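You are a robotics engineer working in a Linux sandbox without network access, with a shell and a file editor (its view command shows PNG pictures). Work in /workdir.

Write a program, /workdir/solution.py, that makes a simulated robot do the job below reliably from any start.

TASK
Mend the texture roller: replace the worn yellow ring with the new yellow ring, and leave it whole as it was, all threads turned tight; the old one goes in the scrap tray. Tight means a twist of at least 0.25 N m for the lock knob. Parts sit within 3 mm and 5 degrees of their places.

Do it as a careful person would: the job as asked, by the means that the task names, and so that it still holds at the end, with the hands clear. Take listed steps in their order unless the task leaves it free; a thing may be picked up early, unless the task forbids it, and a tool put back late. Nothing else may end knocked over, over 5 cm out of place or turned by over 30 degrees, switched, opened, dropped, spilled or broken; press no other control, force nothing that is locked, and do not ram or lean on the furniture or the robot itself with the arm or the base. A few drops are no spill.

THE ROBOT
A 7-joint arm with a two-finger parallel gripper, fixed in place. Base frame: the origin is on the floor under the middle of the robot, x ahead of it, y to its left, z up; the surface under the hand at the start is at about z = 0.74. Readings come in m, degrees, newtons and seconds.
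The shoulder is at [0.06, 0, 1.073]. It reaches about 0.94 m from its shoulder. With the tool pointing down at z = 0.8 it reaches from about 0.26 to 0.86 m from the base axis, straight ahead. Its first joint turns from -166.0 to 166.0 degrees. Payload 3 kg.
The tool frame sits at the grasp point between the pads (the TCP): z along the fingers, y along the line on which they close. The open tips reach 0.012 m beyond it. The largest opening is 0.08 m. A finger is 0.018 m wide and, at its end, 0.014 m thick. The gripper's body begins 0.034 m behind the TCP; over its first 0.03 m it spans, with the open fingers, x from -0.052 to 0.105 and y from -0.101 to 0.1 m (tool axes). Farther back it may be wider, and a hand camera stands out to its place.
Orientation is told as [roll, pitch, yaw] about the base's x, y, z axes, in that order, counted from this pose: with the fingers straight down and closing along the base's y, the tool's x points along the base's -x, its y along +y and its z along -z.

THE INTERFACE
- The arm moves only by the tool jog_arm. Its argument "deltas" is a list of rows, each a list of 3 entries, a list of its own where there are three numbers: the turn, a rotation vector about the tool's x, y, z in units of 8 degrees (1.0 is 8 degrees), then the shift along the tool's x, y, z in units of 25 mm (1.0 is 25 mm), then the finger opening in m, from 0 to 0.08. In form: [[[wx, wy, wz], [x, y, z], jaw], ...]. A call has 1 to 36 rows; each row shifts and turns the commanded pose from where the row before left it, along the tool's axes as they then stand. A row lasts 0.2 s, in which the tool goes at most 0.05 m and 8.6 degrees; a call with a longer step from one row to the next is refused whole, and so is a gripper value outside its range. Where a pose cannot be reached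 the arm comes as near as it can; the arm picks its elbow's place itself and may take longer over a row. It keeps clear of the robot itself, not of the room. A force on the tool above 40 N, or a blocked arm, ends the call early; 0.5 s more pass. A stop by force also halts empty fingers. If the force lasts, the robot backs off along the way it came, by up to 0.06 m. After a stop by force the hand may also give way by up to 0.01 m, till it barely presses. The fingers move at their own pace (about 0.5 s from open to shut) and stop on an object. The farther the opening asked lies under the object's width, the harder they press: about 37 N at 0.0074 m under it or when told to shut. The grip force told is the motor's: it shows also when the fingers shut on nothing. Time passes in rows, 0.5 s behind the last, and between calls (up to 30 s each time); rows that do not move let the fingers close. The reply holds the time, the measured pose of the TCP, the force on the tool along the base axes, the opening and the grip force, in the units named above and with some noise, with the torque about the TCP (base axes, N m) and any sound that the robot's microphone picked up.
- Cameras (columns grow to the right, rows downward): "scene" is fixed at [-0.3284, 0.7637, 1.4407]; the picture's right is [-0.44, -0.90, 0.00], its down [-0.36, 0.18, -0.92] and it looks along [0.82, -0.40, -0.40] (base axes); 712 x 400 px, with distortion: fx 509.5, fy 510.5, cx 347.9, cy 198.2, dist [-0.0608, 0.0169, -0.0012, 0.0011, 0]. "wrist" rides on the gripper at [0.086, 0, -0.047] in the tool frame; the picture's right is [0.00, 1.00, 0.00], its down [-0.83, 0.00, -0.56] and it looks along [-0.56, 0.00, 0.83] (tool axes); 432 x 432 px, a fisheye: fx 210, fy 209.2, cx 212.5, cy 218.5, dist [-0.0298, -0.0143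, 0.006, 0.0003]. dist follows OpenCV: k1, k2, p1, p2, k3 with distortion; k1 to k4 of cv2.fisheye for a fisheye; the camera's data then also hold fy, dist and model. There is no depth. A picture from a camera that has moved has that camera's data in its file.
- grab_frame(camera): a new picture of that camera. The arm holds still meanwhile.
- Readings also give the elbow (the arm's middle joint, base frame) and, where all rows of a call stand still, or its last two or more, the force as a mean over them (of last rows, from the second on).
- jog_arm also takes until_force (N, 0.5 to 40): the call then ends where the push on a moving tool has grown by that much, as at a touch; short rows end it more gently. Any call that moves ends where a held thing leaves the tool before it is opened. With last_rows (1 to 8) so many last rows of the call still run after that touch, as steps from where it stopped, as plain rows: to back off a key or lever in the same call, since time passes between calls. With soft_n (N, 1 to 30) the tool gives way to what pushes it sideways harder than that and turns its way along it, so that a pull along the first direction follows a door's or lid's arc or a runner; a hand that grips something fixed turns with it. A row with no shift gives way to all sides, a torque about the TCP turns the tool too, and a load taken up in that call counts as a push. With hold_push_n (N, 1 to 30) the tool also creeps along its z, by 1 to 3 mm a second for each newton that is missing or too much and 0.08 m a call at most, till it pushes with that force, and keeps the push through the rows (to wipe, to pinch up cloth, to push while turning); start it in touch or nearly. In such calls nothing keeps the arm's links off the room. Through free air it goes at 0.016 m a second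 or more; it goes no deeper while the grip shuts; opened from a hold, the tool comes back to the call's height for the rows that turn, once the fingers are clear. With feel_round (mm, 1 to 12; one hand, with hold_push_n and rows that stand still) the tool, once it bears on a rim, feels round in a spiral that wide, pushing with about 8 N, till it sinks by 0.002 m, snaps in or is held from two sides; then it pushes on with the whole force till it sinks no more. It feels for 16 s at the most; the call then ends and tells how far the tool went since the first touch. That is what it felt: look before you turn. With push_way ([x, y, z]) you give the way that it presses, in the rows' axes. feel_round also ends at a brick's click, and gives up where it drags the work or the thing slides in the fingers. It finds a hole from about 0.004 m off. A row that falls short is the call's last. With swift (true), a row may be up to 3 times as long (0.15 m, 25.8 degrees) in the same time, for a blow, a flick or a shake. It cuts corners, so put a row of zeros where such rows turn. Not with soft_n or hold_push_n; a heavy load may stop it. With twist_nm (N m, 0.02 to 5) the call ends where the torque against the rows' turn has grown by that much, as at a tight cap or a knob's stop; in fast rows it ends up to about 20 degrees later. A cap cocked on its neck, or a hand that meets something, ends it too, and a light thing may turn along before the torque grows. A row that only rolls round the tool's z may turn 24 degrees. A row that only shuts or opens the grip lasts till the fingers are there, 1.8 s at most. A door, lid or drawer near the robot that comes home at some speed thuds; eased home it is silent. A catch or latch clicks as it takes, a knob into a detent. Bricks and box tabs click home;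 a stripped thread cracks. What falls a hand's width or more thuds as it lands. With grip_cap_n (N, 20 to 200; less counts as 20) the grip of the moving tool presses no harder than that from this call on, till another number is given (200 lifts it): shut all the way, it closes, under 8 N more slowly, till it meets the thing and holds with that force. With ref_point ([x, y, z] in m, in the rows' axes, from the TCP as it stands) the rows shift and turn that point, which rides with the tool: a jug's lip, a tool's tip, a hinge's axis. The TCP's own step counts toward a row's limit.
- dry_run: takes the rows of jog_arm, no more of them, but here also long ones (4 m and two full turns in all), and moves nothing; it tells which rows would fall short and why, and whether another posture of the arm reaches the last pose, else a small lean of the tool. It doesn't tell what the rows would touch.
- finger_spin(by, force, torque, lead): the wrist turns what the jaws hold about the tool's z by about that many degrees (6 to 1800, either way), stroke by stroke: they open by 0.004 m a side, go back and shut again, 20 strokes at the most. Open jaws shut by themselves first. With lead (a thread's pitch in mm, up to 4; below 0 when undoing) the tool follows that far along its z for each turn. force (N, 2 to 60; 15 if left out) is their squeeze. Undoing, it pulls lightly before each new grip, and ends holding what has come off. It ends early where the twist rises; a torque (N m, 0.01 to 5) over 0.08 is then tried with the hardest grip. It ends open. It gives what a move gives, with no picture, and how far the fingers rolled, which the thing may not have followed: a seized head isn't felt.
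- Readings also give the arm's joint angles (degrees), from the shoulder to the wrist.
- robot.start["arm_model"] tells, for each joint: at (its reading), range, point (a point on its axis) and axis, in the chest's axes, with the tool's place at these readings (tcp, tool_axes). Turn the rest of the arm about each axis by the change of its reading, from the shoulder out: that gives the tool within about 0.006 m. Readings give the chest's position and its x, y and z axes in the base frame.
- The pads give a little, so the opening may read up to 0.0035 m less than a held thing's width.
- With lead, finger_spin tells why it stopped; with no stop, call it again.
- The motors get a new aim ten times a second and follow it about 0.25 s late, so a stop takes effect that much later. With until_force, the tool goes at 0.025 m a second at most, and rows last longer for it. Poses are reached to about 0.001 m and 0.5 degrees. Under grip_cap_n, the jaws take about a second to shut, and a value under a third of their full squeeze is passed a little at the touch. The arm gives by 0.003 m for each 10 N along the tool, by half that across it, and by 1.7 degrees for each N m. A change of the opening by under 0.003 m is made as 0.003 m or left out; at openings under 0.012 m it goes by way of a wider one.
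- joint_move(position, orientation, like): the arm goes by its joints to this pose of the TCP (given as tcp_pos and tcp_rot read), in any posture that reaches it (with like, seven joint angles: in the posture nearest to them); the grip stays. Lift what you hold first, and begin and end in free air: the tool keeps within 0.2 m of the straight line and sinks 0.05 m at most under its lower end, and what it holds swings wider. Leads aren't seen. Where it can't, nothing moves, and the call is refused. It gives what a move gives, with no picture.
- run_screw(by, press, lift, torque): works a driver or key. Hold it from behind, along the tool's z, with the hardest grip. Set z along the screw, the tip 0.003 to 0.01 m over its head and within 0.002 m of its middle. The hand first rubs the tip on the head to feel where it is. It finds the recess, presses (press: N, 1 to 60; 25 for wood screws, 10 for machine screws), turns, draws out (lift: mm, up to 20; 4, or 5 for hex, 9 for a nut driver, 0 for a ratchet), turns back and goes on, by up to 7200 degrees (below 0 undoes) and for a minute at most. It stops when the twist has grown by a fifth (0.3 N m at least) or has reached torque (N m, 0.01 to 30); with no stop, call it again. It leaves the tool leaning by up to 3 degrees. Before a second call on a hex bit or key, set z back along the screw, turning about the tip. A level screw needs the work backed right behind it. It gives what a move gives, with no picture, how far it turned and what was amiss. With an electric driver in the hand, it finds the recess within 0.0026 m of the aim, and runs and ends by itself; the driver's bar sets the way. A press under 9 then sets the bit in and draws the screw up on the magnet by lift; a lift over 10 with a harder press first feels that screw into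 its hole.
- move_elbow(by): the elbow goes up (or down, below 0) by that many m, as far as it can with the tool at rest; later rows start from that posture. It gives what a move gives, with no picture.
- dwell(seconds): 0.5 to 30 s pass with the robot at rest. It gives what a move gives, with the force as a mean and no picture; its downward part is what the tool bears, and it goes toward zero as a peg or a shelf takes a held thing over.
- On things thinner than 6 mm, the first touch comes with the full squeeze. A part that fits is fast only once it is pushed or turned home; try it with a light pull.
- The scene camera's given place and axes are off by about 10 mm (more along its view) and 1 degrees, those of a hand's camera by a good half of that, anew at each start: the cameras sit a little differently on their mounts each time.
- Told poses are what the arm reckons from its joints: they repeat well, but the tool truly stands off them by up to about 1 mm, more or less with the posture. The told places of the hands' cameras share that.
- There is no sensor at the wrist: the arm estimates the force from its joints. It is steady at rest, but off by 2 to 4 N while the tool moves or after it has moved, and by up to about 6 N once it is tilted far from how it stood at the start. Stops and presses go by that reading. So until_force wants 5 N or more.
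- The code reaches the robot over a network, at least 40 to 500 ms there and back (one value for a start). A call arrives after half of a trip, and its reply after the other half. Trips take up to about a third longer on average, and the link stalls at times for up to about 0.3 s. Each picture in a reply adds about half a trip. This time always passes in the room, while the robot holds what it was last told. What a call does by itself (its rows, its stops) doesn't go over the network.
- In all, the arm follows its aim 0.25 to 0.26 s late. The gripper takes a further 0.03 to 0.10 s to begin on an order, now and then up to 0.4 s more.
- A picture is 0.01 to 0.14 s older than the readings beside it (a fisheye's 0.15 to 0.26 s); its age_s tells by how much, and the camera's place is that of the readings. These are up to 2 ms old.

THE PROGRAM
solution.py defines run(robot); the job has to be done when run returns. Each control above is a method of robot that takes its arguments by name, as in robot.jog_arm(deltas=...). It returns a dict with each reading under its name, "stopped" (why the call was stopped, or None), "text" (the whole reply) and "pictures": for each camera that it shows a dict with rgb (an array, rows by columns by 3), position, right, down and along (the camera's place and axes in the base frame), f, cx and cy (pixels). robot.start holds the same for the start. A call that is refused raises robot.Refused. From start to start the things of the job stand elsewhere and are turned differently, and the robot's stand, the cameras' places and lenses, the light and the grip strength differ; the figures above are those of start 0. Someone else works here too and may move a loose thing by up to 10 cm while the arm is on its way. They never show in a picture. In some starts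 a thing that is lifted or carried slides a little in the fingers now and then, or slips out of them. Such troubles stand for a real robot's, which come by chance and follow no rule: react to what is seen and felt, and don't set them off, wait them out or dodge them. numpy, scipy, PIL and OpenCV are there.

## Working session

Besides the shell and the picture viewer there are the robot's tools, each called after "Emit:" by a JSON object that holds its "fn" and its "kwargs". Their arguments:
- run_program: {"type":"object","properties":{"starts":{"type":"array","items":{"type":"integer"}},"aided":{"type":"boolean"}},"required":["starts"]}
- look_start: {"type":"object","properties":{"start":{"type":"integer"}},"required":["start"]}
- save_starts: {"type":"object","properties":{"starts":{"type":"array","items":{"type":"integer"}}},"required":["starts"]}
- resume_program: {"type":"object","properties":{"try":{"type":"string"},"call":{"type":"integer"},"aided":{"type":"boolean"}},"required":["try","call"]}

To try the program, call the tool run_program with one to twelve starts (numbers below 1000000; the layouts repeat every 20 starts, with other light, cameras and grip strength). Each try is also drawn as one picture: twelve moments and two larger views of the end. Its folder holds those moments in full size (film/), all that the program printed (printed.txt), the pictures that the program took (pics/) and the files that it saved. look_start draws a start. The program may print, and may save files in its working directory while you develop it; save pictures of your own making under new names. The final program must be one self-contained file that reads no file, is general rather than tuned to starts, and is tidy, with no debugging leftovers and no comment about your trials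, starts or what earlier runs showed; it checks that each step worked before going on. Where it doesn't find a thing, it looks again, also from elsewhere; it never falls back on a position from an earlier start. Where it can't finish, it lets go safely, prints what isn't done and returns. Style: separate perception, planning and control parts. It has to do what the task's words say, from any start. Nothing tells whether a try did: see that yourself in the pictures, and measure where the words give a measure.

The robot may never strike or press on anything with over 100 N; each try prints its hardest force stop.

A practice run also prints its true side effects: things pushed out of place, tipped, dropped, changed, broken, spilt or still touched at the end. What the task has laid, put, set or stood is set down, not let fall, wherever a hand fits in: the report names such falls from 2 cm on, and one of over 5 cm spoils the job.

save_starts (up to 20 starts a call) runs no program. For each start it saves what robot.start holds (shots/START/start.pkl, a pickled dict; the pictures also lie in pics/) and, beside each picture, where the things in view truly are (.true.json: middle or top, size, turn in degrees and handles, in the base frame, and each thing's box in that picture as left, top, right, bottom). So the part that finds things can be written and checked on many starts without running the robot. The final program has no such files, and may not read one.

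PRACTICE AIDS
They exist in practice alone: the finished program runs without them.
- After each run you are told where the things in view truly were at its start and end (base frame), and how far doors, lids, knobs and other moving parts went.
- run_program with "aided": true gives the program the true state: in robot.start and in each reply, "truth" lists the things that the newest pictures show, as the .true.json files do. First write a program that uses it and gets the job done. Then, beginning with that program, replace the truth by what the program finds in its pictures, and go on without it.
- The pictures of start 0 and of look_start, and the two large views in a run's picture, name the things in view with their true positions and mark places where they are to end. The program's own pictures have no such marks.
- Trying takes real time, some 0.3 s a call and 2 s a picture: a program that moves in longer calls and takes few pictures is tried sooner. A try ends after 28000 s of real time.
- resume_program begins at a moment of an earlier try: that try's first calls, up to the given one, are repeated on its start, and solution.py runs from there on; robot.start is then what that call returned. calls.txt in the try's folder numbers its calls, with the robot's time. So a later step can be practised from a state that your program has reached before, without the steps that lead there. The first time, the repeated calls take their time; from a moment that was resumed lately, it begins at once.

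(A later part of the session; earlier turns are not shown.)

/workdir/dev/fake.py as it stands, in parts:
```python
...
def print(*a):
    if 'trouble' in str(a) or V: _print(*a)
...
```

Emit:
{"fn": "run_program", "kwargs": {"starts": [500,501,502,503,504,505,506,507,508,509]}}

```text
start 500: the program ran to its end; ended at 1041 s after 287 calls; force stops 0; side effects: none; picture: runs/042_start500/film.png
truly, at the start (base frame, m): red ring middle [0.781, 0.216, 0.776], turned -45.0 degrees; white spacer middle [0.781, 0.216, 0.79], turned -45.0 degrees; new yellow ring middle [0.865, 0.35, 0.75], turned 142.0 degrees; white spacer middle [0.781, 0.216, 0.819], turned -45.0 degrees; green ring middle [0.781, 0.216, 0.834], turned -45.0 degrees; white spacer middle [0.781, 0.216, 0.848], turned -45.0 degrees; red ring middle [0.781, 0.216, 0.863], turned -45.0 degrees; end flange middle [0.781, 0.216, 0.878], turned -45.0 degrees; lock knob middle [0.781, 0.216, 0.893], turned -45.0 degrees; worn yellow ring middle [0.781, 0.216, 0.805], turned -45.0 degrees; scrap tray top [0.612, 0.428, 0.744], turned -45.0 degrees
truly, at the end (base frame, m): red ring middle [0.781, 0.215, 0.776], turned -45.0 degrees; white spacer middle [0.781, 0.215, 0.79], turned -45.0 degrees; new yellow ring middle [0.781, 0.216, 0.805], turned -127.0 degrees; white spacer middle [0.782, 0.216, 0.819], turned -106.0 degrees; green ring middle [0.782, 0.216, 0.834], turned -45.0 degrees; white spacer middle [0.781, 0.215, 0.848], turned -29.0 degrees; red ring middle [0.782, 0.215, 0.863], turned -60.0 degrees; end flange middle [0.782, 0.216, 0.878], turned -30.0 degrees; lock knob middle [0.781, 0.216, 0.893], turned -59.0 degrees; worn yellow ring middle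 [0.611, 0.427, 0.754], turned 165.0 degrees; scrap tray top [0.612, 0.428, 0.744], turned -45.0 degrees; scrap tray middle [0.612, 0.428, 0.757], turned -45.0 degrees
look at the bench
take off the lock knob
take off the end flange
take off the upper red ring
take off the top spacer
take off the green ring
take off the middle spacer
take off the worn yellow ring
put the worn yellow ring in the scrap tray
put on the new yellow ring
put on the new yellow ring
put on the middle spacer
put on the green ring
put on the top spacer
put on the upper red ring
put on the end flange
put on the lock knob
turn the lock knob tight
look the work over
done

start 501: the program ran to its end; ended at 999 s after 278 calls; force stops 0; side effects: none; picture: runs/042_start501/film.png
truly, at the start (base frame, m): red ring middle [0.3, 0.755, 0.776], turned 0.0 degrees; white spacer middle [0.3, 0.755, 0.79], turned 0.0 degrees; new yellow ring middle [0.417, 0.71, 0.75], turned 29.0 degrees; white spacer middle [0.3, 0.755, 0.819], turned 0.0 degrees; green ring middle [0.3, 0.755, 0.834], turned 0.0 degrees; white spacer middle [0.3, 0.755, 0.848], turned 0.0 degrees; red ring middle [0.3, 0.755, 0.863], turned 0.0 degrees; end flange middle [0.3, 0.755, 0.878], turned 0.0 degrees; lock knob middle [0.3, 0.755, 0.893], turned 0.0 degrees; worn yellow ring middle [0.3, 0.755, 0.805], turned 0.0 degrees; scrap tray top [0.03, 0.785, 0.744], turned 0.0 degrees
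truly, at the end (base frame, m): red ring middle [0.3, 0.755, 0.776], turned 0.0 degrees; white spacer middle [0.3, 0.755, 0.79], turned 0.0 degrees; new yellow ring middle [0.299, 0.755, 0.805], turned 44.0 degrees; white spacer middle [0.3, 0.756, 0.819], turned -15.0 degrees; green ring middle [0.3, 0.755, 0.834], turned -60.0 degrees; white spacer middle [0.3, 0.755, 0.848], turned -59.0 degrees; red ring middle [0.3, 0.756, 0.863], turned -30.0 degrees; end flange middle [0.301, 0.755, 0.878], turned -15.0 degrees; lock knob middle [0.3, 0.755, 0.893], turned -19.0 degrees; worn yellow ring middle [0.032, 0.787, 0.754], turned 30.0 degrees; scrap tray top [0.03, 0.785, 0.744], turned 0.0 degrees; scrap tray middle [0.03, 0.785, 0.757], turned 0.0 degrees; leaflet middle [0.346, 1.071, 0.873], turned -1.0 degrees
look at the bench
take off the lock knob
take off the end flange
take off the upper red ring
take off the top spacer
take off the green ring
take off the middle spacer
take off the worn yellow ring
put the worn yellow ring in the scrap tray
put on the new yellow ring
put on the middle spacer
put on the green ring
put on the top spacer
put on the upper red ring
put on the end flange
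put on the lock knob
turn the lock knob tight
look the work over
done

start 502: the program ran to its end; ended at 993 s after 289 calls; force stops 0; side effects: none; picture: runs/042_start502/film.png
truly, at the start (base frame, m): red ring middle [0.357, 0.569, 0.776], turned -45.0 degrees; white spacer middle [0.357, 0.569, 0.79], turned -45.0 degrees; new yellow ring middle [0.684, 0.446, 0.75], turned 119.0 degrees; white spacer middle [0.357, 0.569, 0.819], turned -45.0 degrees; green ring middle [0.357, 0.569, 0.834], turned -45.0 degrees; white spacer middle [0.357, 0.569, 0.848], turned -45.0 degrees; red ring middle [0.357, 0.569, 0.863], turned -45.0 degrees; end flange middle [0.357, 0.569, 0.878], turned -45.0 degrees; lock knob middle [0.357, 0.569, 0.893], turned -45.0 degrees; worn yellow ring middle [0.357, 0.569, 0.805], turned -45.0 degrees; scrap tray top [0.188, 0.781, 0.744], turned -45.0 degrees
truly, at the end (base frame, m): red ring middle [0.357, 0.569, 0.776], turned -45.0 degrees; white spacer middle [0.357, 0.569, 0.79], turned -45.0 degrees; new yellow ring middle [0.358, 0.569, 0.805], turned 118.0 degrees; white spacer middle [0.357, 0.569, 0.819], turned -60.0 degrees; green ring middle [0.357, 0.569, 0.834], turned -30.0 degrees; white spacer middle [0.357, 0.569, 0.848], turned -30.0 degrees; red ring middle [0.358, 0.569, 0.863], turned -63.0 degrees; end flange middle [0.358, 0.57, 0.878], turned -44.0 degrees; lock knob middle [0.357, 0.569, 0.893], turned -61.0 degrees; worn yellow ring middle [0.19, 0.783, 0.754], turned 75.0 degrees; scrap tray top [0.188, 0.781, 0.744], turned -45.0 degrees; scrap tray middle [0.188, 0.781, 0.757], turned -45.0 degrees
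look at the bench
take off the lock knob
take off the end flange
take off the upper red ring
take off the top spacer
take off the green ring
take off the middle spacer
take off the worn yellow ring
put the worn yellow ring in the scrap tray
  the worn yellow ring has slipped out of the fingers
look for the worn yellow ring
put the worn yellow ring in the scrap tray
put on the new yellow ring
put on the middle spacer
put on the green ring
put on the top spacer
put on the upper red ring
put on the end flange
put on the lock knob
turn the lock knob tight
look the work over
done

start 503: the program ran to its end; ended at 1034 s after 277 calls; force stops 0; side effects: none; picture: runs/042_start503/film.png
truly, at the start (base frame, m): red ring middle [0.357, 0.569, 0.776], turned -45.0 degrees; white spacer middle [0.357, 0.569, 0.79], turned -45.0 degrees; new yellow ring middle [0.283, 0.448, 0.75], turned 57.0 degrees; white spacer middle [0.357, 0.569, 0.819], turned -45.0 degrees; green ring middle [0.357, 0.569, 0.834], turned -45.0 degrees; white spacer middle [0.357, 0.569, 0.848], turned -45.0 degrees; red ring middle [0.357, 0.569, 0.863], turned -45.0 degrees; end flange middle [0.357, 0.569, 0.878], turned -45.0 degrees; lock knob middle [0.357, 0.569, 0.893], turned -45.0 degrees; worn yellow ring middle [0.357, 0.569, 0.805], turned -45.0 degrees; scrap tray top [0.187, 0.781, 0.744], turned -45.0 degrees
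truly, at the end (base frame, m): red ring middle [0.357, 0.57, 0.776], turned -45.0 degrees; white spacer middle [0.357, 0.57, 0.79], turned -45.0 degrees; new yellow ring middle [0.358, 0.569, 0.805], turned 72.0 degrees; white spacer middle [0.358, 0.569, 0.819], turned -29.0 degrees; green ring middle [0.358, 0.569, 0.834], turned -60.0 degrees; white spacer middle [0.358, 0.569, 0.848], turned -45.0 degrees; red ring middle [0.358, 0.569, 0.863], turned -45.0 degrees; end flange middle [0.358, 0.569, 0.878], turned -60.0 degrees; lock knob middle [0.357, 0.569, 0.893], turned -56.0 degrees; worn yellow ring middle [0.186, 0.782, 0.754], turned 45.0 degrees; scrap tray top [0.187, 0.781, 0.744], turned -45.0 degrees; scrap tray middle [0.187, 0.781, 0.757], turned -45.0 degrees; leaflet middle [0.529, 0.821, 0.873], turned -35.0 degrees
look at the bench
take off the lock knob
take off the end flange
take off the upper red ring
take off the top spacer
take off the green ring
take off the middle spacer
take off the worn yellow ring
put the worn yellow ring in the scrap tray
put on the new yellow ring
put on the middle spacer
put on the green ring
put on the top spacer
put on the upper red ring
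put on the end flange
put on the lock knob
turn the lock knob tight
look the work over
done

start 504: the program ran to its end; ended at 961 s after 272 calls; force stops 0; side effects: none; picture: runs/042_start504/film.png
truly, at the start (base frame, m): red ring middle [0.322, -0.534, 0.776], turned -135.0 degrees; white spacer middle [0.322, -0.534, 0.79], turned -135.0 degrees; new yellow ring middle [0.368, -0.654, 0.75], turned 145.0 degrees; white spacer middle [0.322, -0.534, 0.819], turned -135.0 degrees; green ring middle [0.322, -0.534, 0.834], turned -135.0 degrees; white spacer middle [0.322, -0.534, 0.848], turned -135.0 degrees; red ring middle [0.322, -0.534, 0.863], turned -135.0 degrees; end flange middle [0.322, -0.534, 0.878], turned -135.0 degrees; lock knob middle [0.322, -0.534, 0.893], turned -135.0 degrees; worn yellow ring middle [0.322, -0.534, 0.805], turned -135.0 degrees; scrap tray top [0.534, -0.364, 0.744], turned -135.0 degrees
truly, at the end (base frame, m): red ring middle [0.322, -0.534, 0.776], turned -135.0 degrees; white spacer middle [0.322, -0.534, 0.79], turned -135.0 degrees; new yellow ring middle [0.321, -0.534, 0.805], turned 116.0 degrees; white spacer middle [0.321, -0.534, 0.819], turned -135.0 degrees; green ring middle [0.321, -0.534, 0.834], turned -135.0 degrees; white spacer middle [0.321, -0.534, 0.848], turned -135.0 degrees; red ring middle [0.321, -0.534, 0.863], turned -134.0 degrees; end flange middle [0.321, -0.534, 0.878], turned -150.0 degrees; lock knob middle [0.322, -0.534, 0.893], turned -163.0 degrees; worn yellow ring middle [0.533, -0.365, 0.754], turned -90.0 degrees; scrap tray top [0.534, -0.364, 0.744], turned -135.0 degrees; scrap tray middle [0.534, -0.364, 0.757], turned -135.0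 degrees
look at the bench
take off the lock knob
take off the end flange
take off the upper red ring
take off the top spacer
take off the green ring
take off the middle spacer
take off the worn yellow ring
put the worn yellow ring in the scrap tray
put on the new yellow ring
put on the middle spacer
put on the green ring
put on the top spacer
put on the upper red ring
put on the end flange
put on the lock knob
turn the lock knob tight
look the work over
done

start 505: the program ran to its end; ended at 1010 s after 287 calls; force stops 0; side effects: none; picture: runs/042_start505/film.png
truly, at the start (base frame, m): red ring middle [0.35, 0.655, 0.776], turned 0.0 degrees; white spacer middle [0.35, 0.655, 0.79], turned 0.0 degrees; new yellow ring middle [0.322, 0.772, 0.75], turned 64.0 degrees; white spacer middle [0.35, 0.655, 0.819], turned 0.0 degrees; green ring middle [0.35, 0.655, 0.834], turned 0.0 degrees; white spacer middle [0.35, 0.655, 0.848], turned 0.0 degrees; red ring middle [0.35, 0.655, 0.863], turned 0.0 degrees; end flange middle [0.35, 0.655, 0.878], turned 0.0 degrees; lock knob middle [0.35, 0.655, 0.893], turned 0.0 degrees; worn yellow ring middle [0.35, 0.655, 0.805], turned 0.0 degrees; scrap tray top [0.08, 0.685, 0.744], turned 0.0 degrees
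truly, at the end (base frame, m): red ring middle [0.35, 0.655, 0.776], turned 0.0 degrees; white spacer middle [0.35, 0.655, 0.79], turned 0.0 degrees; new yellow ring middle [0.35, 0.655, 0.805], turned -151.0 degrees; white spacer middle [0.35, 0.655, 0.819], turned -14.0 degrees; green ring middle [0.35, 0.655, 0.834], turned -14.0 degrees; white spacer middle [0.35, 0.655, 0.848], turned 30.0 degrees; red ring middle [0.35, 0.655, 0.863], turned -29.0 degrees; end flange middle [0.35, 0.654, 0.878], turned 15.0 degrees; lock knob middle [0.35, 0.655, 0.893], turned 1.0 degrees; worn yellow ring middle [0.08, 0.684, 0.754], turned -90.0 degrees; scrap tray top [0.08, 0.685, 0.744], turned 0.0 degrees; scrap tray middle [0.08, 0.685, 0.757], turned 0.0 degrees
look at the bench
take off the lock knob
take off the end flange
take off the upper red ring
take off the top spacer
take off the green ring
take off the middle spacer
take off the worn yellow ring
put the worn yellow ring in the scrap tray
put on the new yellow ring
put on the new yellow ring
put on the middle spacer
put on the green ring
put on the top spacer
put on the upper red ring
put on the end flange
put on the lock knob
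turn the lock knob tight
look the work over
done

start 506: the program ran to its end; ended at 1004 s after 307 calls; force stops 0; side effects: none; picture: runs/042_start506/film.png
truly, at the start (base frame, m): red ring middle [0.555, -0.2, 0.776], turned -90.0 degrees; white spacer middle [0.555, -0.2, 0.79], turned -90.0 degrees; new yellow ring middle [0.557, -0.335, 0.75], turned -59.0 degrees; white spacer middle [0.555, -0.2, 0.819], turned -90.0 degrees; green ring middle [0.555, -0.2, 0.834], turned -90.0 degrees; white spacer middle [0.555, -0.2, 0.848], turned -90.0 degrees; red ring middle [0.555, -0.2, 0.863], turned -90.0 degrees; end flange middle [0.555, -0.2, 0.878], turned -90.0 degrees; lock knob middle [0.555, -0.2, 0.893], turned -90.0 degrees; worn yellow ring middle [0.555, -0.2, 0.805], turned -90.0 degrees; scrap tray top [0.585, 0.07, 0.744], turned -90.0 degrees
truly, at the end (base frame, m): red ring middle [0.555, -0.2, 0.776], turned -90.0 degrees; white spacer middle [0.555, -0.2, 0.79], turned -90.0 degrees; new yellow ring middle [0.556, -0.2, 0.805], turned -39.0 degrees; white spacer middle [0.555, -0.2, 0.819], turned 0.0 degrees; green ring middle [0.555, -0.2, 0.834], turned -60.0 degrees; white spacer middle [0.555, -0.2, 0.848], turned -135.0 degrees; red ring middle [0.556, -0.2, 0.863], turned -90.0 degrees; end flange middle [0.555, -0.201, 0.878], turned -60.0 degrees; lock knob middle [0.555, -0.2, 0.893], turned -99.0 degrees; worn yellow ring middle [0.586, 0.071, 0.754], turned -78.0 degrees; scrap tray top [0.585, 0.07, 0.744], turned -90.0 degrees; scrap tray middle [0.585, 0.07, 0.757], turned -90.0 degrees
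look at the bench
take off the lock knob
take off the end flange
take off the upper red ring
take off the top spacer
take off the green ring
take off the middle spacer
take off the worn yellow ring
  the worn yellow ring has slipped out of the fingers
look for the worn yellow ring
lay the worn yellow ring straight
put the worn yellow ring in the scrap tray
put on the new yellow ring
put on the middle spacer
put on the green ring
put on the top spacer
put on the upper red ring
put on the end flange
put on the lock knob
turn the lock knob tight
look the work over
done

start 507: the program ran to its end; ended at 978 s after 301 calls; force stops 0; side effects: none; picture: runs/042_start507/film.png
truly, at the start (base frame, m): red ring middle [0.755, -0.2, 0.776], turned -90.0 degrees; white spacer middle [0.755, -0.2, 0.79], turned -90.0 degrees; new yellow ring middle [0.631, -0.096, 0.75], turned -174.0 degrees; white spacer middle [0.755, -0.2, 0.819], turned -90.0 degrees; green ring middle [0.755, -0.2, 0.834], turned -90.0 degrees; white spacer middle [0.755, -0.2, 0.848], turned -90.0 degrees; red ring middle [0.755, -0.2, 0.863], turned -90.0 degrees; end flange middle [0.755, -0.2, 0.878], turned -90.0 degrees; lock knob middle [0.755, -0.2, 0.893], turned -90.0 degrees; worn yellow ring middle [0.755, -0.2, 0.805], turned -90.0 degrees; scrap tray top [0.785, 0.07, 0.744], turned -90.0 degrees
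truly, at the end (base frame, m): red ring middle [0.755, -0.2, 0.776], turned -90.0 degrees; white spacer middle [0.755, -0.2, 0.79], turned -90.0 degrees; new yellow ring middle [0.755, -0.201, 0.805], turned -159.0 degrees; white spacer middle [0.755, -0.2, 0.819], turned -105.0 degrees; green ring middle [0.756, -0.2, 0.834], turned -60.0 degrees; white spacer middle [0.755, -0.201, 0.848], turned -75.0 degrees; red ring middle [0.756, -0.2, 0.863], turned -92.0 degrees; end flange middle [0.756, -0.2, 0.878], turned -90.0 degrees; lock knob middle [0.755, -0.2, 0.893], turned -96.0 degrees; worn yellow ring middle [0.785, 0.068, 0.754], turned -135.0 degrees; scrap tray top [0.785, 0.07, 0.744], turned -90.0 degrees; scrap tray middle [0.785, 0.07, 0.757], turned -90.0 degrees; leaflet middle [1.14, -0.134, 0.873], turned -82.0 degrees
look at the bench
take off the lock knob
take off the end flange
take off the upper red ring
take off the top spacer
take off the green ring
take off the middle spacer
take off the worn yellow ring
put the worn yellow ring in the scrap tray
put on the new yellow ring
put on the middle spacer
put on the green ring
put on the top spacer
put on the upper red ring
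  the upper red ring has slipped out of the fingers
look for the upper red ring
put on the upper red ring
put on the end flange
put on the lock knob
turn the lock knob tight
look the work over
done

start 508: the program ran to its end; ended at 938 s after 266 calls; force stops 0; side effects: none; picture: runs/042_start508/film.png
truly, at the start (base frame, m): red ring middle [0.569, 0.357, 0.776], turned -45.0 degrees; white spacer middle [0.569, 0.357, 0.79], turned -45.0 degrees; new yellow ring middle [0.79, 0.123, 0.75], turned 174.0 degrees; white spacer middle [0.569, 0.357, 0.819], turned -45.0 degrees; green ring middle [0.569, 0.357, 0.834], turned -45.0 degrees; white spacer middle [0.569, 0.357, 0.848], turned -45.0 degrees; red ring middle [0.569, 0.357, 0.863], turned -45.0 degrees; end flange middle [0.569, 0.357, 0.878], turned -45.0 degrees; lock knob middle [0.569, 0.357, 0.893], turned -45.0 degrees; worn yellow ring middle [0.569, 0.357, 0.805], turned -45.0 degrees; scrap tray top [0.4, 0.569, 0.744], turned -45.0 degrees
truly, at the end (base frame, m): red ring middle [0.569, 0.357, 0.776], turned -45.0 degrees; white spacer middle [0.569, 0.357, 0.79], turned -45.0 degrees; new yellow ring middle [0.569, 0.357, 0.805], turned -127.0 degrees; white spacer middle [0.569, 0.357, 0.819], turned -44.0 degrees; green ring middle [0.569, 0.357, 0.834], turned -45.0 degrees; white spacer middle [0.57, 0.358, 0.848], turned 0.0 degrees; red ring middle [0.569, 0.357, 0.863], turned -75.0 degrees; end flange middle [0.569, 0.357, 0.878], turned -45.0 degrees; lock knob middle [0.569, 0.357, 0.893], turned -75.0 degrees; worn yellow ring middle [0.399, 0.57, 0.754], turned 165.0 degrees; scrap tray top [0.4, 0.569, 0.744], turned -45.0 degrees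; scrap tray middle [0.4, 0.569, 0.757], turned -45.0 degrees; leaflet middle [0.711, 0.677, 0.873], turned -64.0 degrees
look at the bench
take off the lock knob
take off the end flange
take off the upper red ring
take off the top spacer
take off the green ring
take off the middle spacer
take off the worn yellow ring
put the worn yellow ring in the scrap tray
put on the new yellow ring
put on the middle spacer
put on the green ring
put on the top spacer
put on the upper red ring
put on the end flange
put on the lock knob
turn the lock knob tight
look the work over
done

start 509: the program ran to its end; ended at 984 s after 279 calls; force stops 0; side effects: none; picture: runs/042_start509/film.png
truly, at the start (base frame, m): red ring middle [0.569, 0.428, 0.776], turned -45.0 degrees; white spacer middle [0.569, 0.428, 0.79], turned -45.0 degrees; new yellow ring middle [0.683, 0.363, 0.75], turned 106.0 degrees; white spacer middle [0.569, 0.428, 0.819], turned -45.0 degrees; green ring middle [0.569, 0.428, 0.834], turned -45.0 degrees; white spacer middle [0.569, 0.428, 0.848], turned -45.0 degrees; red ring middle [0.569, 0.428, 0.863], turned -45.0 degrees; end flange middle [0.569, 0.428, 0.878], turned -45.0 degrees; lock knob middle [0.569, 0.428, 0.893], turned -45.0 degrees; worn yellow ring middle [0.569, 0.428, 0.805], turned -45.0 degrees; scrap tray top [0.4, 0.64, 0.744], turned -45.0 degrees
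truly, at the end (base frame, m): red ring middle [0.569, 0.428, 0.776], turned -45.0 degrees; white spacer middle [0.569, 0.428, 0.79], turned -45.0 degrees; new yellow ring middle [0.569, 0.428, 0.805], turned 122.0 degrees; white spacer middle [0.57, 0.428, 0.819], turned -30.0 degrees; green ring middle [0.57, 0.428, 0.834], turned -45.0 degrees; white spacer middle [0.569, 0.427, 0.848], turned -45.0 degrees; red ring middle [0.57, 0.428, 0.863], turned -45.0 degrees; end flange middle [0.57, 0.428, 0.878], turned -45.0 degrees; lock knob middle [0.569, 0.428, 0.893], turned -44.0 degrees; worn yellow ring middle [0.4, 0.639, 0.754], turned -60.0 degrees; scrap tray top [0.4, 0.64, 0.744], turned -45.0 degrees; scrap tray middle [0.4, 0.64, 0.757], turned -45.0 degrees; leaflet middle [0.757, 0.664, 0.873], turned -55.0 degrees
look at the bench
take off the lock knob
take off the end flange
take off the upper red ring
take off the top spacer
take off the green ring
take off the middle spacer
take off the worn yellow ring
put the worn yellow ring in the scrap tray
put on the new yellow ring
put on the middle spacer
put on the green ring
put on the top spacer
put on the upper red ring
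put on the end flange
put on the lock knob
turn the lock knob tight
look the work over
done
```

View /workdir/runs/042_start506/film.png

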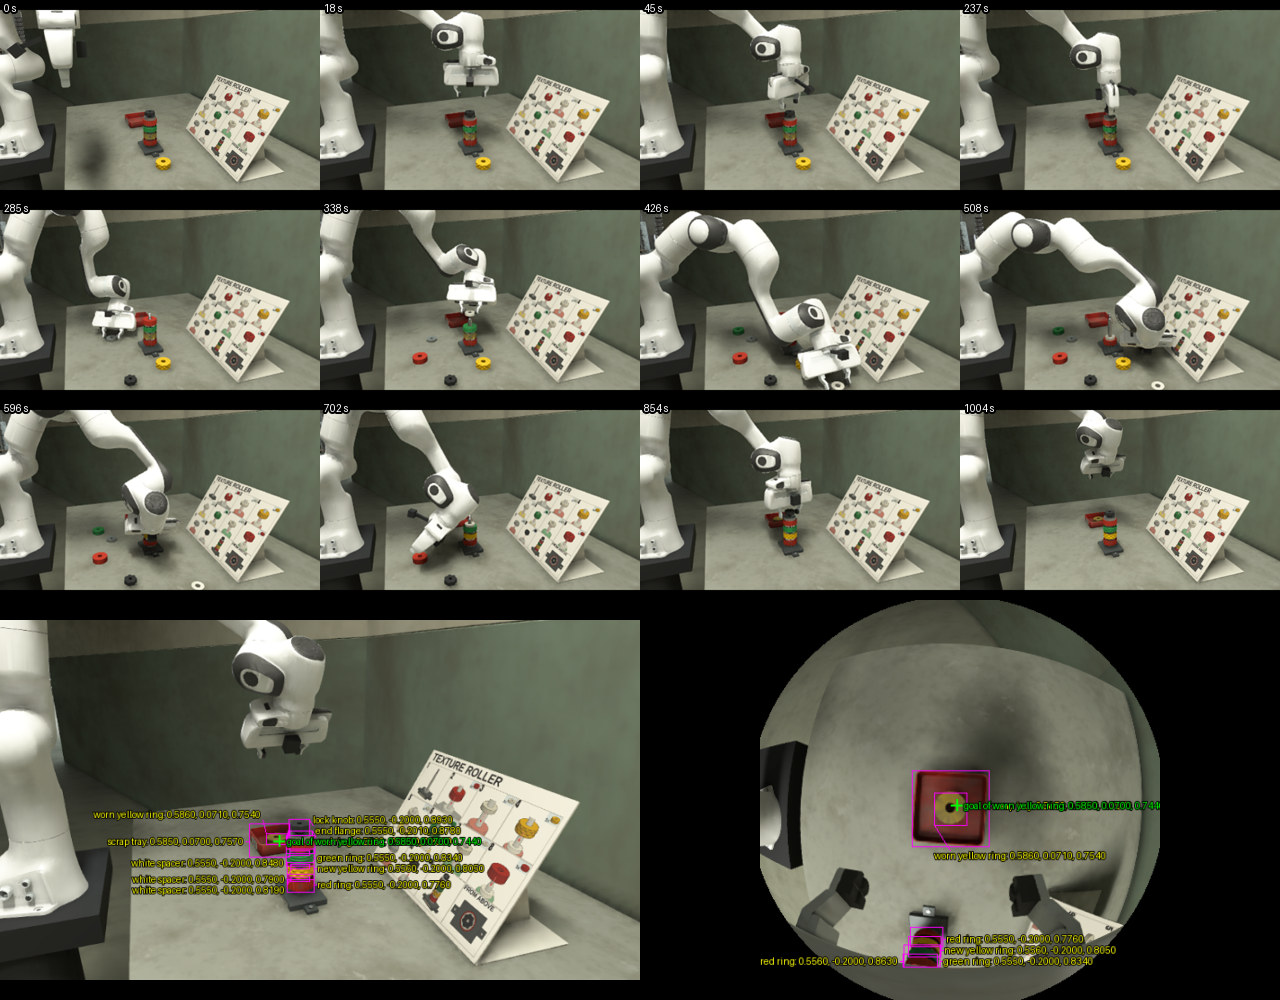

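```bash
cd /workdir; ls runs/042_start506; tail -n 22 runs/042_start506/calls.txt | cut -c1-160
```

```text
calls.txt
film
film.png
pics
printed.txt
solution.py
286 855.8 s jog_arm
287 856.6 s jog_arm
288 857.4 s jog_arm
289 923.7 s finger_spin
290 924.7 s jog_arm
291 962.8 s finger_spin
292 963.6 s jog_arm
293 964.4 s jog_arm
294 974.8 s finger_spin
295 975.6 s jog_arm
296 988.1 s finger_spin
297 989.2 s jog_arm
298 990.8 s jog_arm
299 991.9 s dwell
300 991.9 s grab_frame
301 994.1 s jog_arm
302 995.1 s dwell
303 995.2 s grab_frame
304 1001.0 s jog_arm
305 1002.1 s dwell
306 1002.1 s grab_frame
307 1004.0 s jog_arm
```

Emit:
{"fn": "run_program", "kwargs": {"starts": [510,511,512,513,514,515,516,517,518,519]}}

```text
start 510: the program ran to its end; ended at 1151 s after 340 calls; force stops 0; side effects: none; picture: runs/043_start510/film.png
truly, at the start (base frame, m): red ring middle [0.3, 0.705, 0.776], turned 0.0 degrees; white spacer middle [0.3, 0.705, 0.79], turned 0.0 degrees; new yellow ring middle [0.365, 0.823, 0.75], turned 114.0 degrees; white spacer middle [0.3, 0.705, 0.819], turned 0.0 degrees; green ring middle [0.3, 0.705, 0.834], turned 0.0 degrees; white spacer middle [0.3, 0.705, 0.848], turned 0.0 degrees; red ring middle [0.3, 0.705, 0.863], turned 0.0 degrees; end flange middle [0.3, 0.705, 0.878], turned 0.0 degrees; lock knob middle [0.3, 0.705, 0.893], turned 0.0 degrees; worn yellow ring middle [0.3, 0.705, 0.805], turned 0.0 degrees; scrap tray top [0.03, 0.735, 0.744], turned 0.0 degrees
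truly, at the end (base frame, m): red ring middle [0.3, 0.705, 0.776], turned 0.0 degrees; white spacer middle [0.3, 0.705, 0.79], turned 0.0 degrees; new yellow ring middle [0.299, 0.705, 0.805], turned 8.0 degrees; white spacer middle [0.299, 0.705, 0.819], turned -89.0 degrees; green ring middle [0.3, 0.705, 0.834], turned -2.0 degrees; white spacer middle [0.299, 0.705, 0.848], turned 1.0 degrees; red ring middle [0.3, 0.705, 0.863], turned 2.0 degrees; end flange middle [0.299, 0.705, 0.878], turned 15.0 degrees; lock knob middle [0.3, 0.705, 0.893], turned -10.0 degrees; worn yellow ring middle [0.029, 0.733, 0.754], turned 1.0 degrees; scrap tray top [0.03, 0.735, 0.744], turned 0.0 degrees; scrap tray middle [0.03, 0.735, 0.757], turned 0.0 degrees; leaflet middle [0.183, 1.035, 0.873], turned 6.0 degrees
look at the bench
take off the lock knob
take off the end flange
take off the upper red ring
  the upper red ring has slipped out of the fingers
look for the upper red ring
lay the upper red ring straight
take off the top spacer
take off the green ring
take off the middle spacer
take off the worn yellow ring
put the worn yellow ring in the scrap tray
put on the new yellow ring
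  the new yellow ring has slipped out of the fingers
look for the new yellow ring
put on the new yellow ring
put on the new yellow ring
put on the middle spacer
put on the green ring
put on the top spacer
put on the upper red ring
put on the end flange
put on the lock knob
turn the lock knob tight
look the work over
done

start 511: the program ran to its end; ended at 948 s after 277 calls; force stops 0; side effects: none; picture: runs/043_start511/film.png
truly, at the start (base frame, m): red ring middle [0.25, 0.755, 0.776], turned 0.0 degrees; white spacer middle [0.25, 0.755, 0.79], turned 0.0 degrees; new yellow ring middle [0.322, 0.663, 0.75], turned 78.0 degrees; white spacer middle [0.25, 0.755, 0.819], turned 0.0 degrees; green ring middle [0.25, 0.755, 0.834], turned 0.0 degrees; white spacer middle [0.25, 0.755, 0.848], turned 0.0 degrees; red ring middle [0.25, 0.755, 0.863], turned 0.0 degrees; end flange middle [0.25, 0.755, 0.878], turned 0.0 degrees; lock knob middle [0.25, 0.755, 0.893], turned 0.0 degrees; worn yellow ring middle [0.25, 0.755, 0.805], turned 0.0 degrees; scrap tray top [-0.02, 0.785, 0.744], turned 0.0 degrees
truly, at the end (base frame, m): red ring middle [0.25, 0.755, 0.776], turned 0.0 degrees; white spacer middle [0.25, 0.755, 0.79], turned 0.0 degrees; new yellow ring middle [0.25, 0.756, 0.805], turned 77.0 degrees; white spacer middle [0.25, 0.754, 0.819], turned 0.0 degrees; green ring middle [0.25, 0.755, 0.834], turned 15.0 degrees; white spacer middle [0.25, 0.756, 0.848], turned 0.0 degrees; red ring middle [0.25, 0.755, 0.863], turned -15.0 degrees; end flange middle [0.25, 0.754, 0.878], turned -1.0 degrees; lock knob middle [0.25, 0.755, 0.893], turned -5.0 degrees; worn yellow ring middle [-0.02, 0.786, 0.754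], turned -31.0 degrees; scrap tray top [-0.02, 0.785, 0.744], turned 0.0 degrees; scrap tray middle [-0.02, 0.785, 0.757], turned 0.0 degrees
look at the bench
take off the lock knob
take off the end flange
take off the upper red ring
take off the top spacer
take off the green ring
take off the middle spacer
take off the worn yellow ring
put the worn yellow ring in the scrap tray
put the worn yellow ring in the scrap tray
put on the new yellow ring
put on the middle spacer
put on the green ring
put on the top spacer
put on the upper red ring
put on the end flange
put on the lock knob
turn the lock knob tight
look the work over
done

start 512: the program ran to its end; ended at 1011 s after 272 calls; force stops 0; side effects: none; picture: runs/043_start512/film.png
truly, at the start (base frame, m): red ring middle [0.251, -0.605, 0.776], turned -135.0 degrees; white spacer middle [0.251, -0.605, 0.79], turned -135.0 degrees; new yellow ring middle [0.211, -0.524, 0.75], turned 44.0 degrees; white spacer middle [0.251, -0.605, 0.819], turned -135.0 degrees; green ring middle [0.251, -0.605, 0.834], turned -135.0 degrees; white spacer middle [0.251, -0.605, 0.848], turned -135.0 degrees; red ring middle [0.251, -0.605, 0.863], turned -135.0 degrees; end flange middle [0.251, -0.605, 0.878], turned -135.0 degrees; lock knob middle [0.251, -0.605, 0.893], turned -135.0 degrees; worn yellow ring middle [0.251, -0.605, 0.805], turned -135.0 degrees; scrap tray top [0.463, -0.435, 0.744], turned -135.0 degrees
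truly, at the end (base frame, m): red ring middle [0.251, -0.605, 0.776], turned -135.0 degrees; white spacer middle [0.251, -0.605, 0.79], turned -135.0 degrees; new yellow ring middle [0.251, -0.604, 0.805], turned 30.0 degrees; white spacer middle [0.251, -0.605, 0.819], turned -105.0 degrees; green ring middle [0.251, -0.604, 0.834], turned -89.0 degrees; white spacer middle [0.251, -0.604, 0.848], turned -91.0 degrees; red ring middle [0.252, -0.605, 0.863], turned 164.0 degrees; end flange middle [0.251, -0.605, 0.878], turned -165.0 degrees; lock knob middle [0.251, -0.605, 0.893], turned -172.0 degrees; worn yellow ring middle [0.463, -0.434, 0.754], turned 150.0 degrees; scrap tray top [0.463, -0.435, 0.744], turned -135.0 degrees; scrap tray middle [0.463, -0.435, 0.757], turned -135.0 degrees; leaflet middle [0.488, -0.87, 0.873], turned -133.0 degrees
look at the bench
take off the lock knob
take off the end flange
take off the upper red ring
take off the top spacer
take off the green ring
take off the middle spacer
take off the worn yellow ring
put the worn yellow ring in the scrap tray
put on the new yellow ring
put on the middle spacer
put on the green ring
put on the top spacer
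put on the upper red ring
put on the end flange
put on the lock knob
turn the lock knob tight
look the work over
done

start 513: the program ran to its end; ended at 952 s after 280 calls; force stops 0; side effects: none; picture: runs/043_start513/film.png
truly, at the start (base frame, m): red ring middle [0.3, 0.655, 0.776], turned 0.0 degrees; white spacer middle [0.3, 0.655, 0.79], turned 0.0 degrees; new yellow ring middle [0.407, 0.733, 0.75], turned -126.0 degrees; white spacer middle [0.3, 0.655, 0.819], turned 0.0 degrees; green ring middle [0.3, 0.655, 0.834], turned 0.0 degrees; white spacer middle [0.3, 0.655, 0.848], turned 0.0 degrees; red ring middle [0.3, 0.655, 0.863], turned 0.0 degrees; end flange middle [0.3, 0.655, 0.878], turned 0.0 degrees; lock knob middle [0.3, 0.655, 0.893], turned 0.0 degrees; worn yellow ring middle [0.3, 0.655, 0.805], turned 0.0 degrees; scrap tray top [0.03, 0.685, 0.744], turned 0.0 degrees
truly, at the end (base frame, m): red ring middle [0.3, 0.654, 0.776], turned 1.0 degrees; white spacer middle [0.3, 0.655, 0.79], turned 1.0 degrees; new yellow ring middle [0.299, 0.655, 0.805], turned -96.0 degrees; white spacer middle [0.3, 0.655, 0.819], turned -30.0 degrees; green ring middle [0.3, 0.655, 0.834], turned -44.0 degrees; white spacer middle [0.3, 0.655, 0.848], turned 30.0 degrees; red ring middle [0.3, 0.655, 0.863], turned 1.0 degrees; end flange middle [0.301, 0.655, 0.878], turned 16.0 degrees; lock knob middle [0.3, 0.655, 0.893], turned -15.0 degrees; worn yellow ring middle [0.032, 0.684, 0.754], turned -28.0 degrees; scrap tray top [0.03, 0.685, 0.744], turned 0.0 degrees; scrap tray middle [0.03, 0.685, 0.757], turned 0.0 degrees; leaflet middle [0.308, 0.963, 0.873], turned 13.0 degrees
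look at the bench
take off the lock knob
take off the end flange
take off the upper red ring
take off the top spacer
take off the green ring
take off the middle spacer
take off the worn yellow ring
put the worn yellow ring in the scrap tray
put on the new yellow ring
put on the middle spacer
put on the green ring
put on the top spacer
put on the upper red ring
put on the end flange
put on the lock knob
turn the lock knob tight
look the work over
done

start 514: the program ran to its end; ended at 964 s after 274 calls; force stops 0; side effects: none; picture: runs/043_start514/film.png
truly, at the start (base frame, m): red ring middle [0.25, 0.655, 0.776], turned 0.0 degrees; white spacer middle [0.25, 0.655, 0.79], turned 0.0 degrees; new yellow ring middle [0.488, 0.635, 0.75], turned 27.0 degrees; white spacer middle [0.25, 0.655, 0.819], turned 0.0 degrees; green ring middle [0.25, 0.655, 0.834], turned 0.0 degrees; white spacer middle [0.25, 0.655, 0.848], turned 0.0 degrees; red ring middle [0.25, 0.655, 0.863], turned 0.0 degrees; end flange middle [0.25, 0.655, 0.878], turned 0.0 degrees; lock knob middle [0.25, 0.655, 0.893], turned 0.0 degrees; worn yellow ring middle [0.25, 0.655, 0.805], turned 0.0 degrees; scrap tray top [-0.02, 0.685, 0.744], turned 0.0 degrees
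truly, at the end (base frame, m): red ring middle [0.25, 0.655, 0.776], turned 0.0 degrees; white spacer middle [0.25, 0.655, 0.79], turned 0.0 degrees; new yellow ring middle [0.25, 0.655, 0.805], turned 28.0 degrees; white spacer middle [0.25, 0.655, 0.819], turned 15.0 degrees; green ring middle [0.25, 0.655, 0.834], turned -15.0 degrees; white spacer middle [0.25, 0.655, 0.848], turned 15.0 degrees; red ring middle [0.25, 0.656, 0.863], turned 0.0 degrees; end flange middle [0.25, 0.655, 0.878], turned 15.0 degrees; lock knob middle [0.25, 0.655, 0.893], turned -23.0 degrees; worn yellow ring middle [-0.019, 0.685, 0.754], turned -15.0 degrees; scrap tray top [-0.02, 0.685, 0.744], turned 0.0 degrees; scrap tray middle [-0.02, 0.685, 0.757], turned 0.0 degrees; leaflet middle [0.295, 1.0, 0.873], turned 9.0 degrees
look at the bench
take off the lock knob
take off the end flange
take off the upper red ring
take off the top spacer
take off the green ring
take off the middle spacer
take off the worn yellow ring
put the worn yellow ring in the scrap tray
put on the new yellow ring
put on the middle spacer
put on the green ring
put on the top spacer
put on the upper red ring
put on the end flange
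put on the lock knob
turn the lock knob tight
look the work over
done

start 515: the program ran to its end; ended at 1195 s after 324 calls; force stops 0; side effects: none; picture: runs/043_start515/film.png
truly, at the start (base frame, m): red ring middle [0.322, -0.746, 0.776], turned -135.0 degrees; white spacer middle [0.322, -0.746, 0.79], turned -135.0 degrees; new yellow ring middle [0.448, -0.79, 0.75], turned -4.0 degrees; white spacer middle [0.322, -0.746, 0.819], turned -135.0 degrees; green ring middle [0.322, -0.746, 0.834], turned -135.0 degrees; white spacer middle [0.322, -0.746, 0.848], turned -135.0 degrees; red ring middle [0.322, -0.746, 0.863], turned -135.0 degrees; end flange middle [0.322, -0.746, 0.878], turned -135.0 degrees; lock knob middle [0.322, -0.746, 0.893], turned -135.0 degrees; worn yellow ring middle [0.322, -0.746, 0.805], turned -135.0 degrees; scrap tray top [0.534, -0.576, 0.744], turned -135.0 degrees
truly, at the end (base frame, m): red ring middle [0.322, -0.746, 0.776], turned -135.0 degrees; white spacer middle [0.322, -0.746, 0.79], turned -135.0 degrees; new yellow ring middle [0.322, -0.745, 0.805], turned 55.0 degrees; white spacer middle [0.322, -0.745, 0.819], turned -150.0 degrees; green ring middle [0.323, -0.746, 0.834], turned 135.0 degrees; white spacer middle [0.322, -0.745, 0.848], turned 120.0 degrees; red ring middle [0.322, -0.747, 0.863], turned -180.0 degrees; end flange middle [0.322, -0.747, 0.878], turned 150.0 degrees; lock knob middle [0.322, -0.746, 0.893], turned -140.0 degrees; worn yellow ring middle [0.534, -0.578, 0.754], turned -135.0 degrees; scrap tray top [0.534, -0.576, 0.744], turned -135.0 degrees; scrap tray middle [0.534, -0.576, 0.757], turned -135.0 degrees; leaflet middle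 [0.64, -0.942, 0.873], turned -124.0 degrees
look at the bench
take off the lock knob
take off the end flange
take off the upper red ring
take off the top spacer
take off the green ring
take off the middle spacer
take off the worn yellow ring
put the worn yellow ring in the scrap tray
put on the new yellow ring
put on the new yellow ring
put on the middle spacer
put on the green ring
put on the top spacer
put on the upper red ring
put on the end flange
put on the lock knob
  trouble: the lock knob is not where it was
look for the lock knob
put on the lock knob
put on the lock knob
turn the lock knob tight
look the work over
done

start 516: the program ran to its end; ended at 348 s after 71 calls; force stops 0; side effects: none; picture: runs/043_start516/film.png
truly, at the start (base frame, m): red ring middle [0.64, 0.357, 0.776], turned -45.0 degrees; white spacer middle [0.64, 0.357, 0.79], turned -45.0 degrees; new yellow ring middle [0.754, 0.225, 0.75], turned -27.0 degrees; white spacer middle [0.64, 0.357, 0.819], turned -45.0 degrees; green ring middle [0.64, 0.357, 0.834], turned -45.0 degrees; white spacer middle [0.64, 0.357, 0.848], turned -45.0 degrees; red ring middle [0.64, 0.357, 0.863], turned -45.0 degrees; end flange middle [0.64, 0.357, 0.878], turned -45.0 degrees; lock knob middle [0.64, 0.357, 0.893], turned -45.0 degrees; worn yellow ring middle [0.64, 0.357, 0.805], turned -45.0 degrees; scrap tray top [0.47, 0.569, 0.744], turned -45.0 degrees
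truly, at the end (base frame, m): red ring middle [0.64, 0.357, 0.776], turned -45.0 degrees; white spacer middle [0.64, 0.357, 0.79], turned -45.0 degrees; new yellow ring middle [0.754, 0.225, 0.75], turned -27.0 degrees; white spacer middle [0.64, 0.357, 0.819], turned -45.0 degrees; green ring middle [0.64, 0.357, 0.834], turned -45.0 degrees; white spacer middle [0.64, 0.357, 0.848], turned -45.0 degrees; red ring middle [0.64, 0.357, 0.863], turned -45.0 degrees; end flange middle [0.636, 0.35, 0.894], turned -38.0 degrees; lock knob middle [0.554, 0.221, 0.75], turned -20.0 degrees; worn yellow ring middle [0.64, 0.357, 0.805], turned -45.0 degrees; scrap tray top [0.47, 0.569, 0.744], turned -45.0 degrees; scrap tray middle [0.47, 0.569, 0.757], turned -45.0 degrees; leaflet middle [0.974, 0.591, 0.873], turned -33.0 degrees
look at the bench
take off the lock knob
take off the end flange
  the end flange has slipped out of the fingers
look for the end flange
lay the end flange straight
  trouble: the end flange is out of reach
lay the end flange straight
  trouble: the end flange is out of reach
lay the end flange straight
  trouble: the end flange is out of reach
lay the end flange straight
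  trouble: the end flange is out of reach
lay the end flange straight
  trouble: the end flange is out of reach
not done: lay the end flange straight, and the steps after that

start 517: the program ran to its end; ended at 932 s after 273 calls; force stops 0; side effects: none; picture: runs/043_start517/film.png
truly, at the start (base frame, m): red ring middle [0.35, 0.705, 0.776], turned 0.0 degrees; white spacer middle [0.35, 0.705, 0.79], turned 0.0 degrees; new yellow ring middle [0.267, 0.576, 0.75], turned 135.0 degrees; white spacer middle [0.35, 0.705, 0.819], turned 0.0 degrees; green ring middle [0.35, 0.705, 0.834], turned 0.0 degrees; white spacer middle [0.35, 0.705, 0.848], turned 0.0 degrees; red ring middle [0.35, 0.705, 0.863], turned 0.0 degrees; end flange middle [0.35, 0.705, 0.878], turned 0.0 degrees; lock knob middle [0.35, 0.705, 0.893], turned 0.0 degrees; worn yellow ring middle [0.35, 0.705, 0.805], turned 0.0 degrees; scrap tray top [0.08, 0.735, 0.744], turned 0.0 degrees
truly, at the end (base frame, m): red ring middle [0.35, 0.705, 0.776], turned 0.0 degrees; white spacer middle [0.35, 0.705, 0.79], turned 0.0 degrees; new yellow ring middle [0.35, 0.705, 0.805], turned 150.0 degrees; white spacer middle [0.35, 0.705, 0.819], turned -15.0 degrees; green ring middle [0.35, 0.705, 0.834], turned 30.0 degrees; white spacer middle [0.35, 0.705, 0.848], turned -15.0 degrees; red ring middle [0.35, 0.705, 0.863], turned -15.0 degrees; end flange middle [0.35, 0.705, 0.878], turned 5.0 degrees; lock knob middle [0.35, 0.705, 0.893], turned -20.0 degrees; worn yellow ring middle [0.079, 0.733, 0.754], turned 0.0 degrees; scrap tray top [0.08, 0.735, 0.744], turned 0.0 degrees; scrap tray middle [0.08, 0.735, 0.757], turned 0.0 degrees; leaflet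 middle [0.308, 1.04, 0.873], turned -2.0 degrees
look at the bench
take off the lock knob
take off the end flange
take off the upper red ring
take off the top spacer
take off the green ring
take off the middle spacer
take off the worn yellow ring
put the worn yellow ring in the scrap tray
put on the new yellow ring
put on the middle spacer
put on the green ring
put on the top spacer
put on the upper red ring
put on the end flange
put on the lock knob
turn the lock knob tight
look the work over
done

start 518: the program ran to its end; ended at 999 s after 302 calls; force stops 0; side effects: none; picture: runs/043_start518/film.png
truly, at the start (base frame, m): red ring middle [0.655, 0.05, 0.776], turned -90.0 degrees; white spacer middle [0.655, 0.05, 0.79], turned -90.0 degrees; new yellow ring middle [0.819, -0.015, 0.75], turned 102.0 degrees; white spacer middle [0.655, 0.05, 0.819], turned -90.0 degrees; green ring middle [0.655, 0.05, 0.834], turned -90.0 degrees; white spacer middle [0.655, 0.05, 0.848], turned -90.0 degrees; red ring middle [0.655, 0.05, 0.863], turned -90.0 degrees; end flange middle [0.655, 0.05, 0.878], turned -90.0 degrees; lock knob middle [0.655, 0.05, 0.893], turned -90.0 degrees; worn yellow ring middle [0.655, 0.05, 0.805], turned -90.0 degrees; scrap tray top [0.685, 0.32, 0.744], turned -90.0 degrees
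truly, at the end (base frame, m): red ring middle [0.656, 0.05, 0.776], turned -90.0 degrees; white spacer middle [0.656, 0.05, 0.79], turned -90.0 degrees; new yellow ring middle [0.655, 0.05, 0.805], turned 74.0 degrees; white spacer middle [0.656, 0.05, 0.819], turned -73.0 degrees; green ring middle [0.656, 0.05, 0.834], turned -90.0 degrees; white spacer middle [0.656, 0.05, 0.848], turned -90.0 degrees; red ring middle [0.656, 0.05, 0.863], turned -90.0 degrees; end flange middle [0.655, 0.05, 0.878], turned -89.0 degrees; lock knob middle [0.655, 0.05, 0.893], turned -134.0 degrees; worn yellow ring middle [0.689, 0.319, 0.754], turned -45.0 degrees; scrap tray top [0.685, 0.32, 0.744], turned -90.0 degrees; scrap tray middle [0.685, 0.32, 0.757], turned -90.0 degrees
look at the bench
take off the lock knob
take off the end flange
take off the upper red ring
take off the top spacer
take off the green ring
take off the middle spacer
take off the worn yellow ring
put the worn yellow ring in the scrap tray
put on the new yellow ring
put on the middle spacer
  the middle spacer has slipped out of the fingers
look for the middle spacer
lay the middle spacer straight
put on the middle spacer
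put on the green ring
put on the top spacer
put on the upper red ring
put on the end flange
put on the lock knob
turn the lock knob tight
look the work over
done

start 519: the program ran to its end; ended at 933 s after 272 calls; force stops 0; side effects: none; picture: runs/043_start519/film.png
truly, at the start (base frame, m): red ring middle [0.711, 0.286, 0.776], turned -45.0 degrees; white spacer middle [0.711, 0.286, 0.79], turned -45.0 degrees; new yellow ring middle [0.722, 0.063, 0.75], turned 8.0 degrees; white spacer middle [0.711, 0.286, 0.819], turned -45.0 degrees; green ring middle [0.711, 0.286, 0.834], turned -45.0 degrees; white spacer middle [0.711, 0.286, 0.848], turned -45.0 degrees; red ring middle [0.711, 0.286, 0.863], turned -45.0 degrees; end flange middle [0.711, 0.286, 0.878], turned -45.0 degrees; lock knob middle [0.711, 0.286, 0.893], turned -45.0 degrees; worn yellow ring middle [0.711, 0.286, 0.805], turned -45.0 degrees; scrap tray top [0.541, 0.499, 0.744], turned -45.0 degrees
truly, at the end (base frame, m): red ring middle [0.711, 0.286, 0.776], turned -45.0 degrees; white spacer middle [0.711, 0.286, 0.79], turned -45.0 degrees; new yellow ring middle [0.711, 0.286, 0.805], turned 37.0 degrees; white spacer middle [0.711, 0.286, 0.819], turned -90.0 degrees; green ring middle [0.711, 0.286, 0.834], turned 1.0 degrees; white spacer middle [0.711, 0.286, 0.848], turned -45.0 degrees; red ring middle [0.711, 0.286, 0.863], turned -44.0 degrees; end flange middle [0.711, 0.286, 0.878], turned -15.0 degrees; lock knob middle [0.711, 0.286, 0.893], turned -58.0 degrees; worn yellow ring middle [0.542, 0.498, 0.754], turned 0.0 degrees; scrap tray top [0.541, 0.499, 0.744], turned -45.0 degrees; scrap tray middle [0.541, 0.499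, 0.757], turned -45.0 degrees
look at the bench
take off the lock knob
take off the end flange
take off the upper red ring
take off the top spacer
take off the green ring
take off the middle spacer
take off the worn yellow ring
put the worn yellow ring in the scrap tray
put on the new yellow ring
put on the middle spacer
put on the green ring
put on the top spacer
put on the upper red ring
put on the end flange
put on the lock knob
turn the lock knob tight
look the work over
done
```

```bash
cd /workdir; ls runs/043_start516/pics | tail -14 | tr '\n' ' '; tail -n 42 runs/043_start516/calls.txt | tr '\n' ';'; python3 - <<'EOF'
import glob,cv2,numpy as np
fs=sorted(glob.glob('/workdir/runs/043_start516/pics/*wrist.png'))[-6:]
ims=[cv2.imread(f) for f in fs]
cv2.imwrite('/workdir/view/z.png',np.vstack([np.hstack(ims[:3]),np.hstack(ims[3:])])); print(fs)
EOF
```

```text
059_wrist.json 059_wrist.png 063_wrist.json 063_wrist.png 066_wrist.json 066_wrist.png 069_wrist.json 069_wrist.png 073_wrist.json 073_wrist.png 077_wrist.json 077_wrist.png 081_wrist.json 081_wrist.png 30 246.7 s jog_arm;31 247.8 s dwell;32 247.9 s grab_frame;33 255.1 s jog_arm;34 257.2 s jog_arm;35 258.2 s jog_arm;36 260.3 s jog_arm;37 263.1 s jog_arm;38 264.2 s dwell;39 264.3 s grab_frame;40 266.6 s jog_arm;41 267.8 s jog_arm;42 269.3 s jog_arm;43 270.7 s jog_arm;44 278.4 s jog_arm;45 279.7 s jog_arm;46 280.5 s jog_arm;47 281.9 s jog_arm;48 283.1 s dwell;49 283.1 s grab_frame;50 288.6 s jog_arm;51 289.7 s dwell;52 289.8 s grab_frame;53 291.4 s jog_arm;54 292.5 s dwell;55 292.6 s grab_frame;56 294.0 s jog_arm;57 295.1 s dwell;58 295.2 s grab_frame;59 317.9 s jog_arm;60 319.0 s dwell;61 319.1 s grab_frame;62 320.7 s jog_arm;63 322.8 s jog_arm;64 323.9 s dwell;65 324.0 s grab_frame;66 325.6 s jog_arm;67 327.4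 s jog_arm;68 328.5 s dwell;69 328.6 s grab_frame;70 347.3 s jog_arm;71 348.3 s jog_arm;['/workdir/runs/043_start516/pics/063_wrist.png', '/workdir/runs/043_start516/pics/066_wrist.png', '/workdir/runs/043_start516/pics/069_wrist.png', '/workdir/runs/043_start516/pics/073_wrist.png', '/workdir/runs/043_start516/pics/077_wrist.png', '/workdir/runs/043_start516/pics/081_wrist.png']
```

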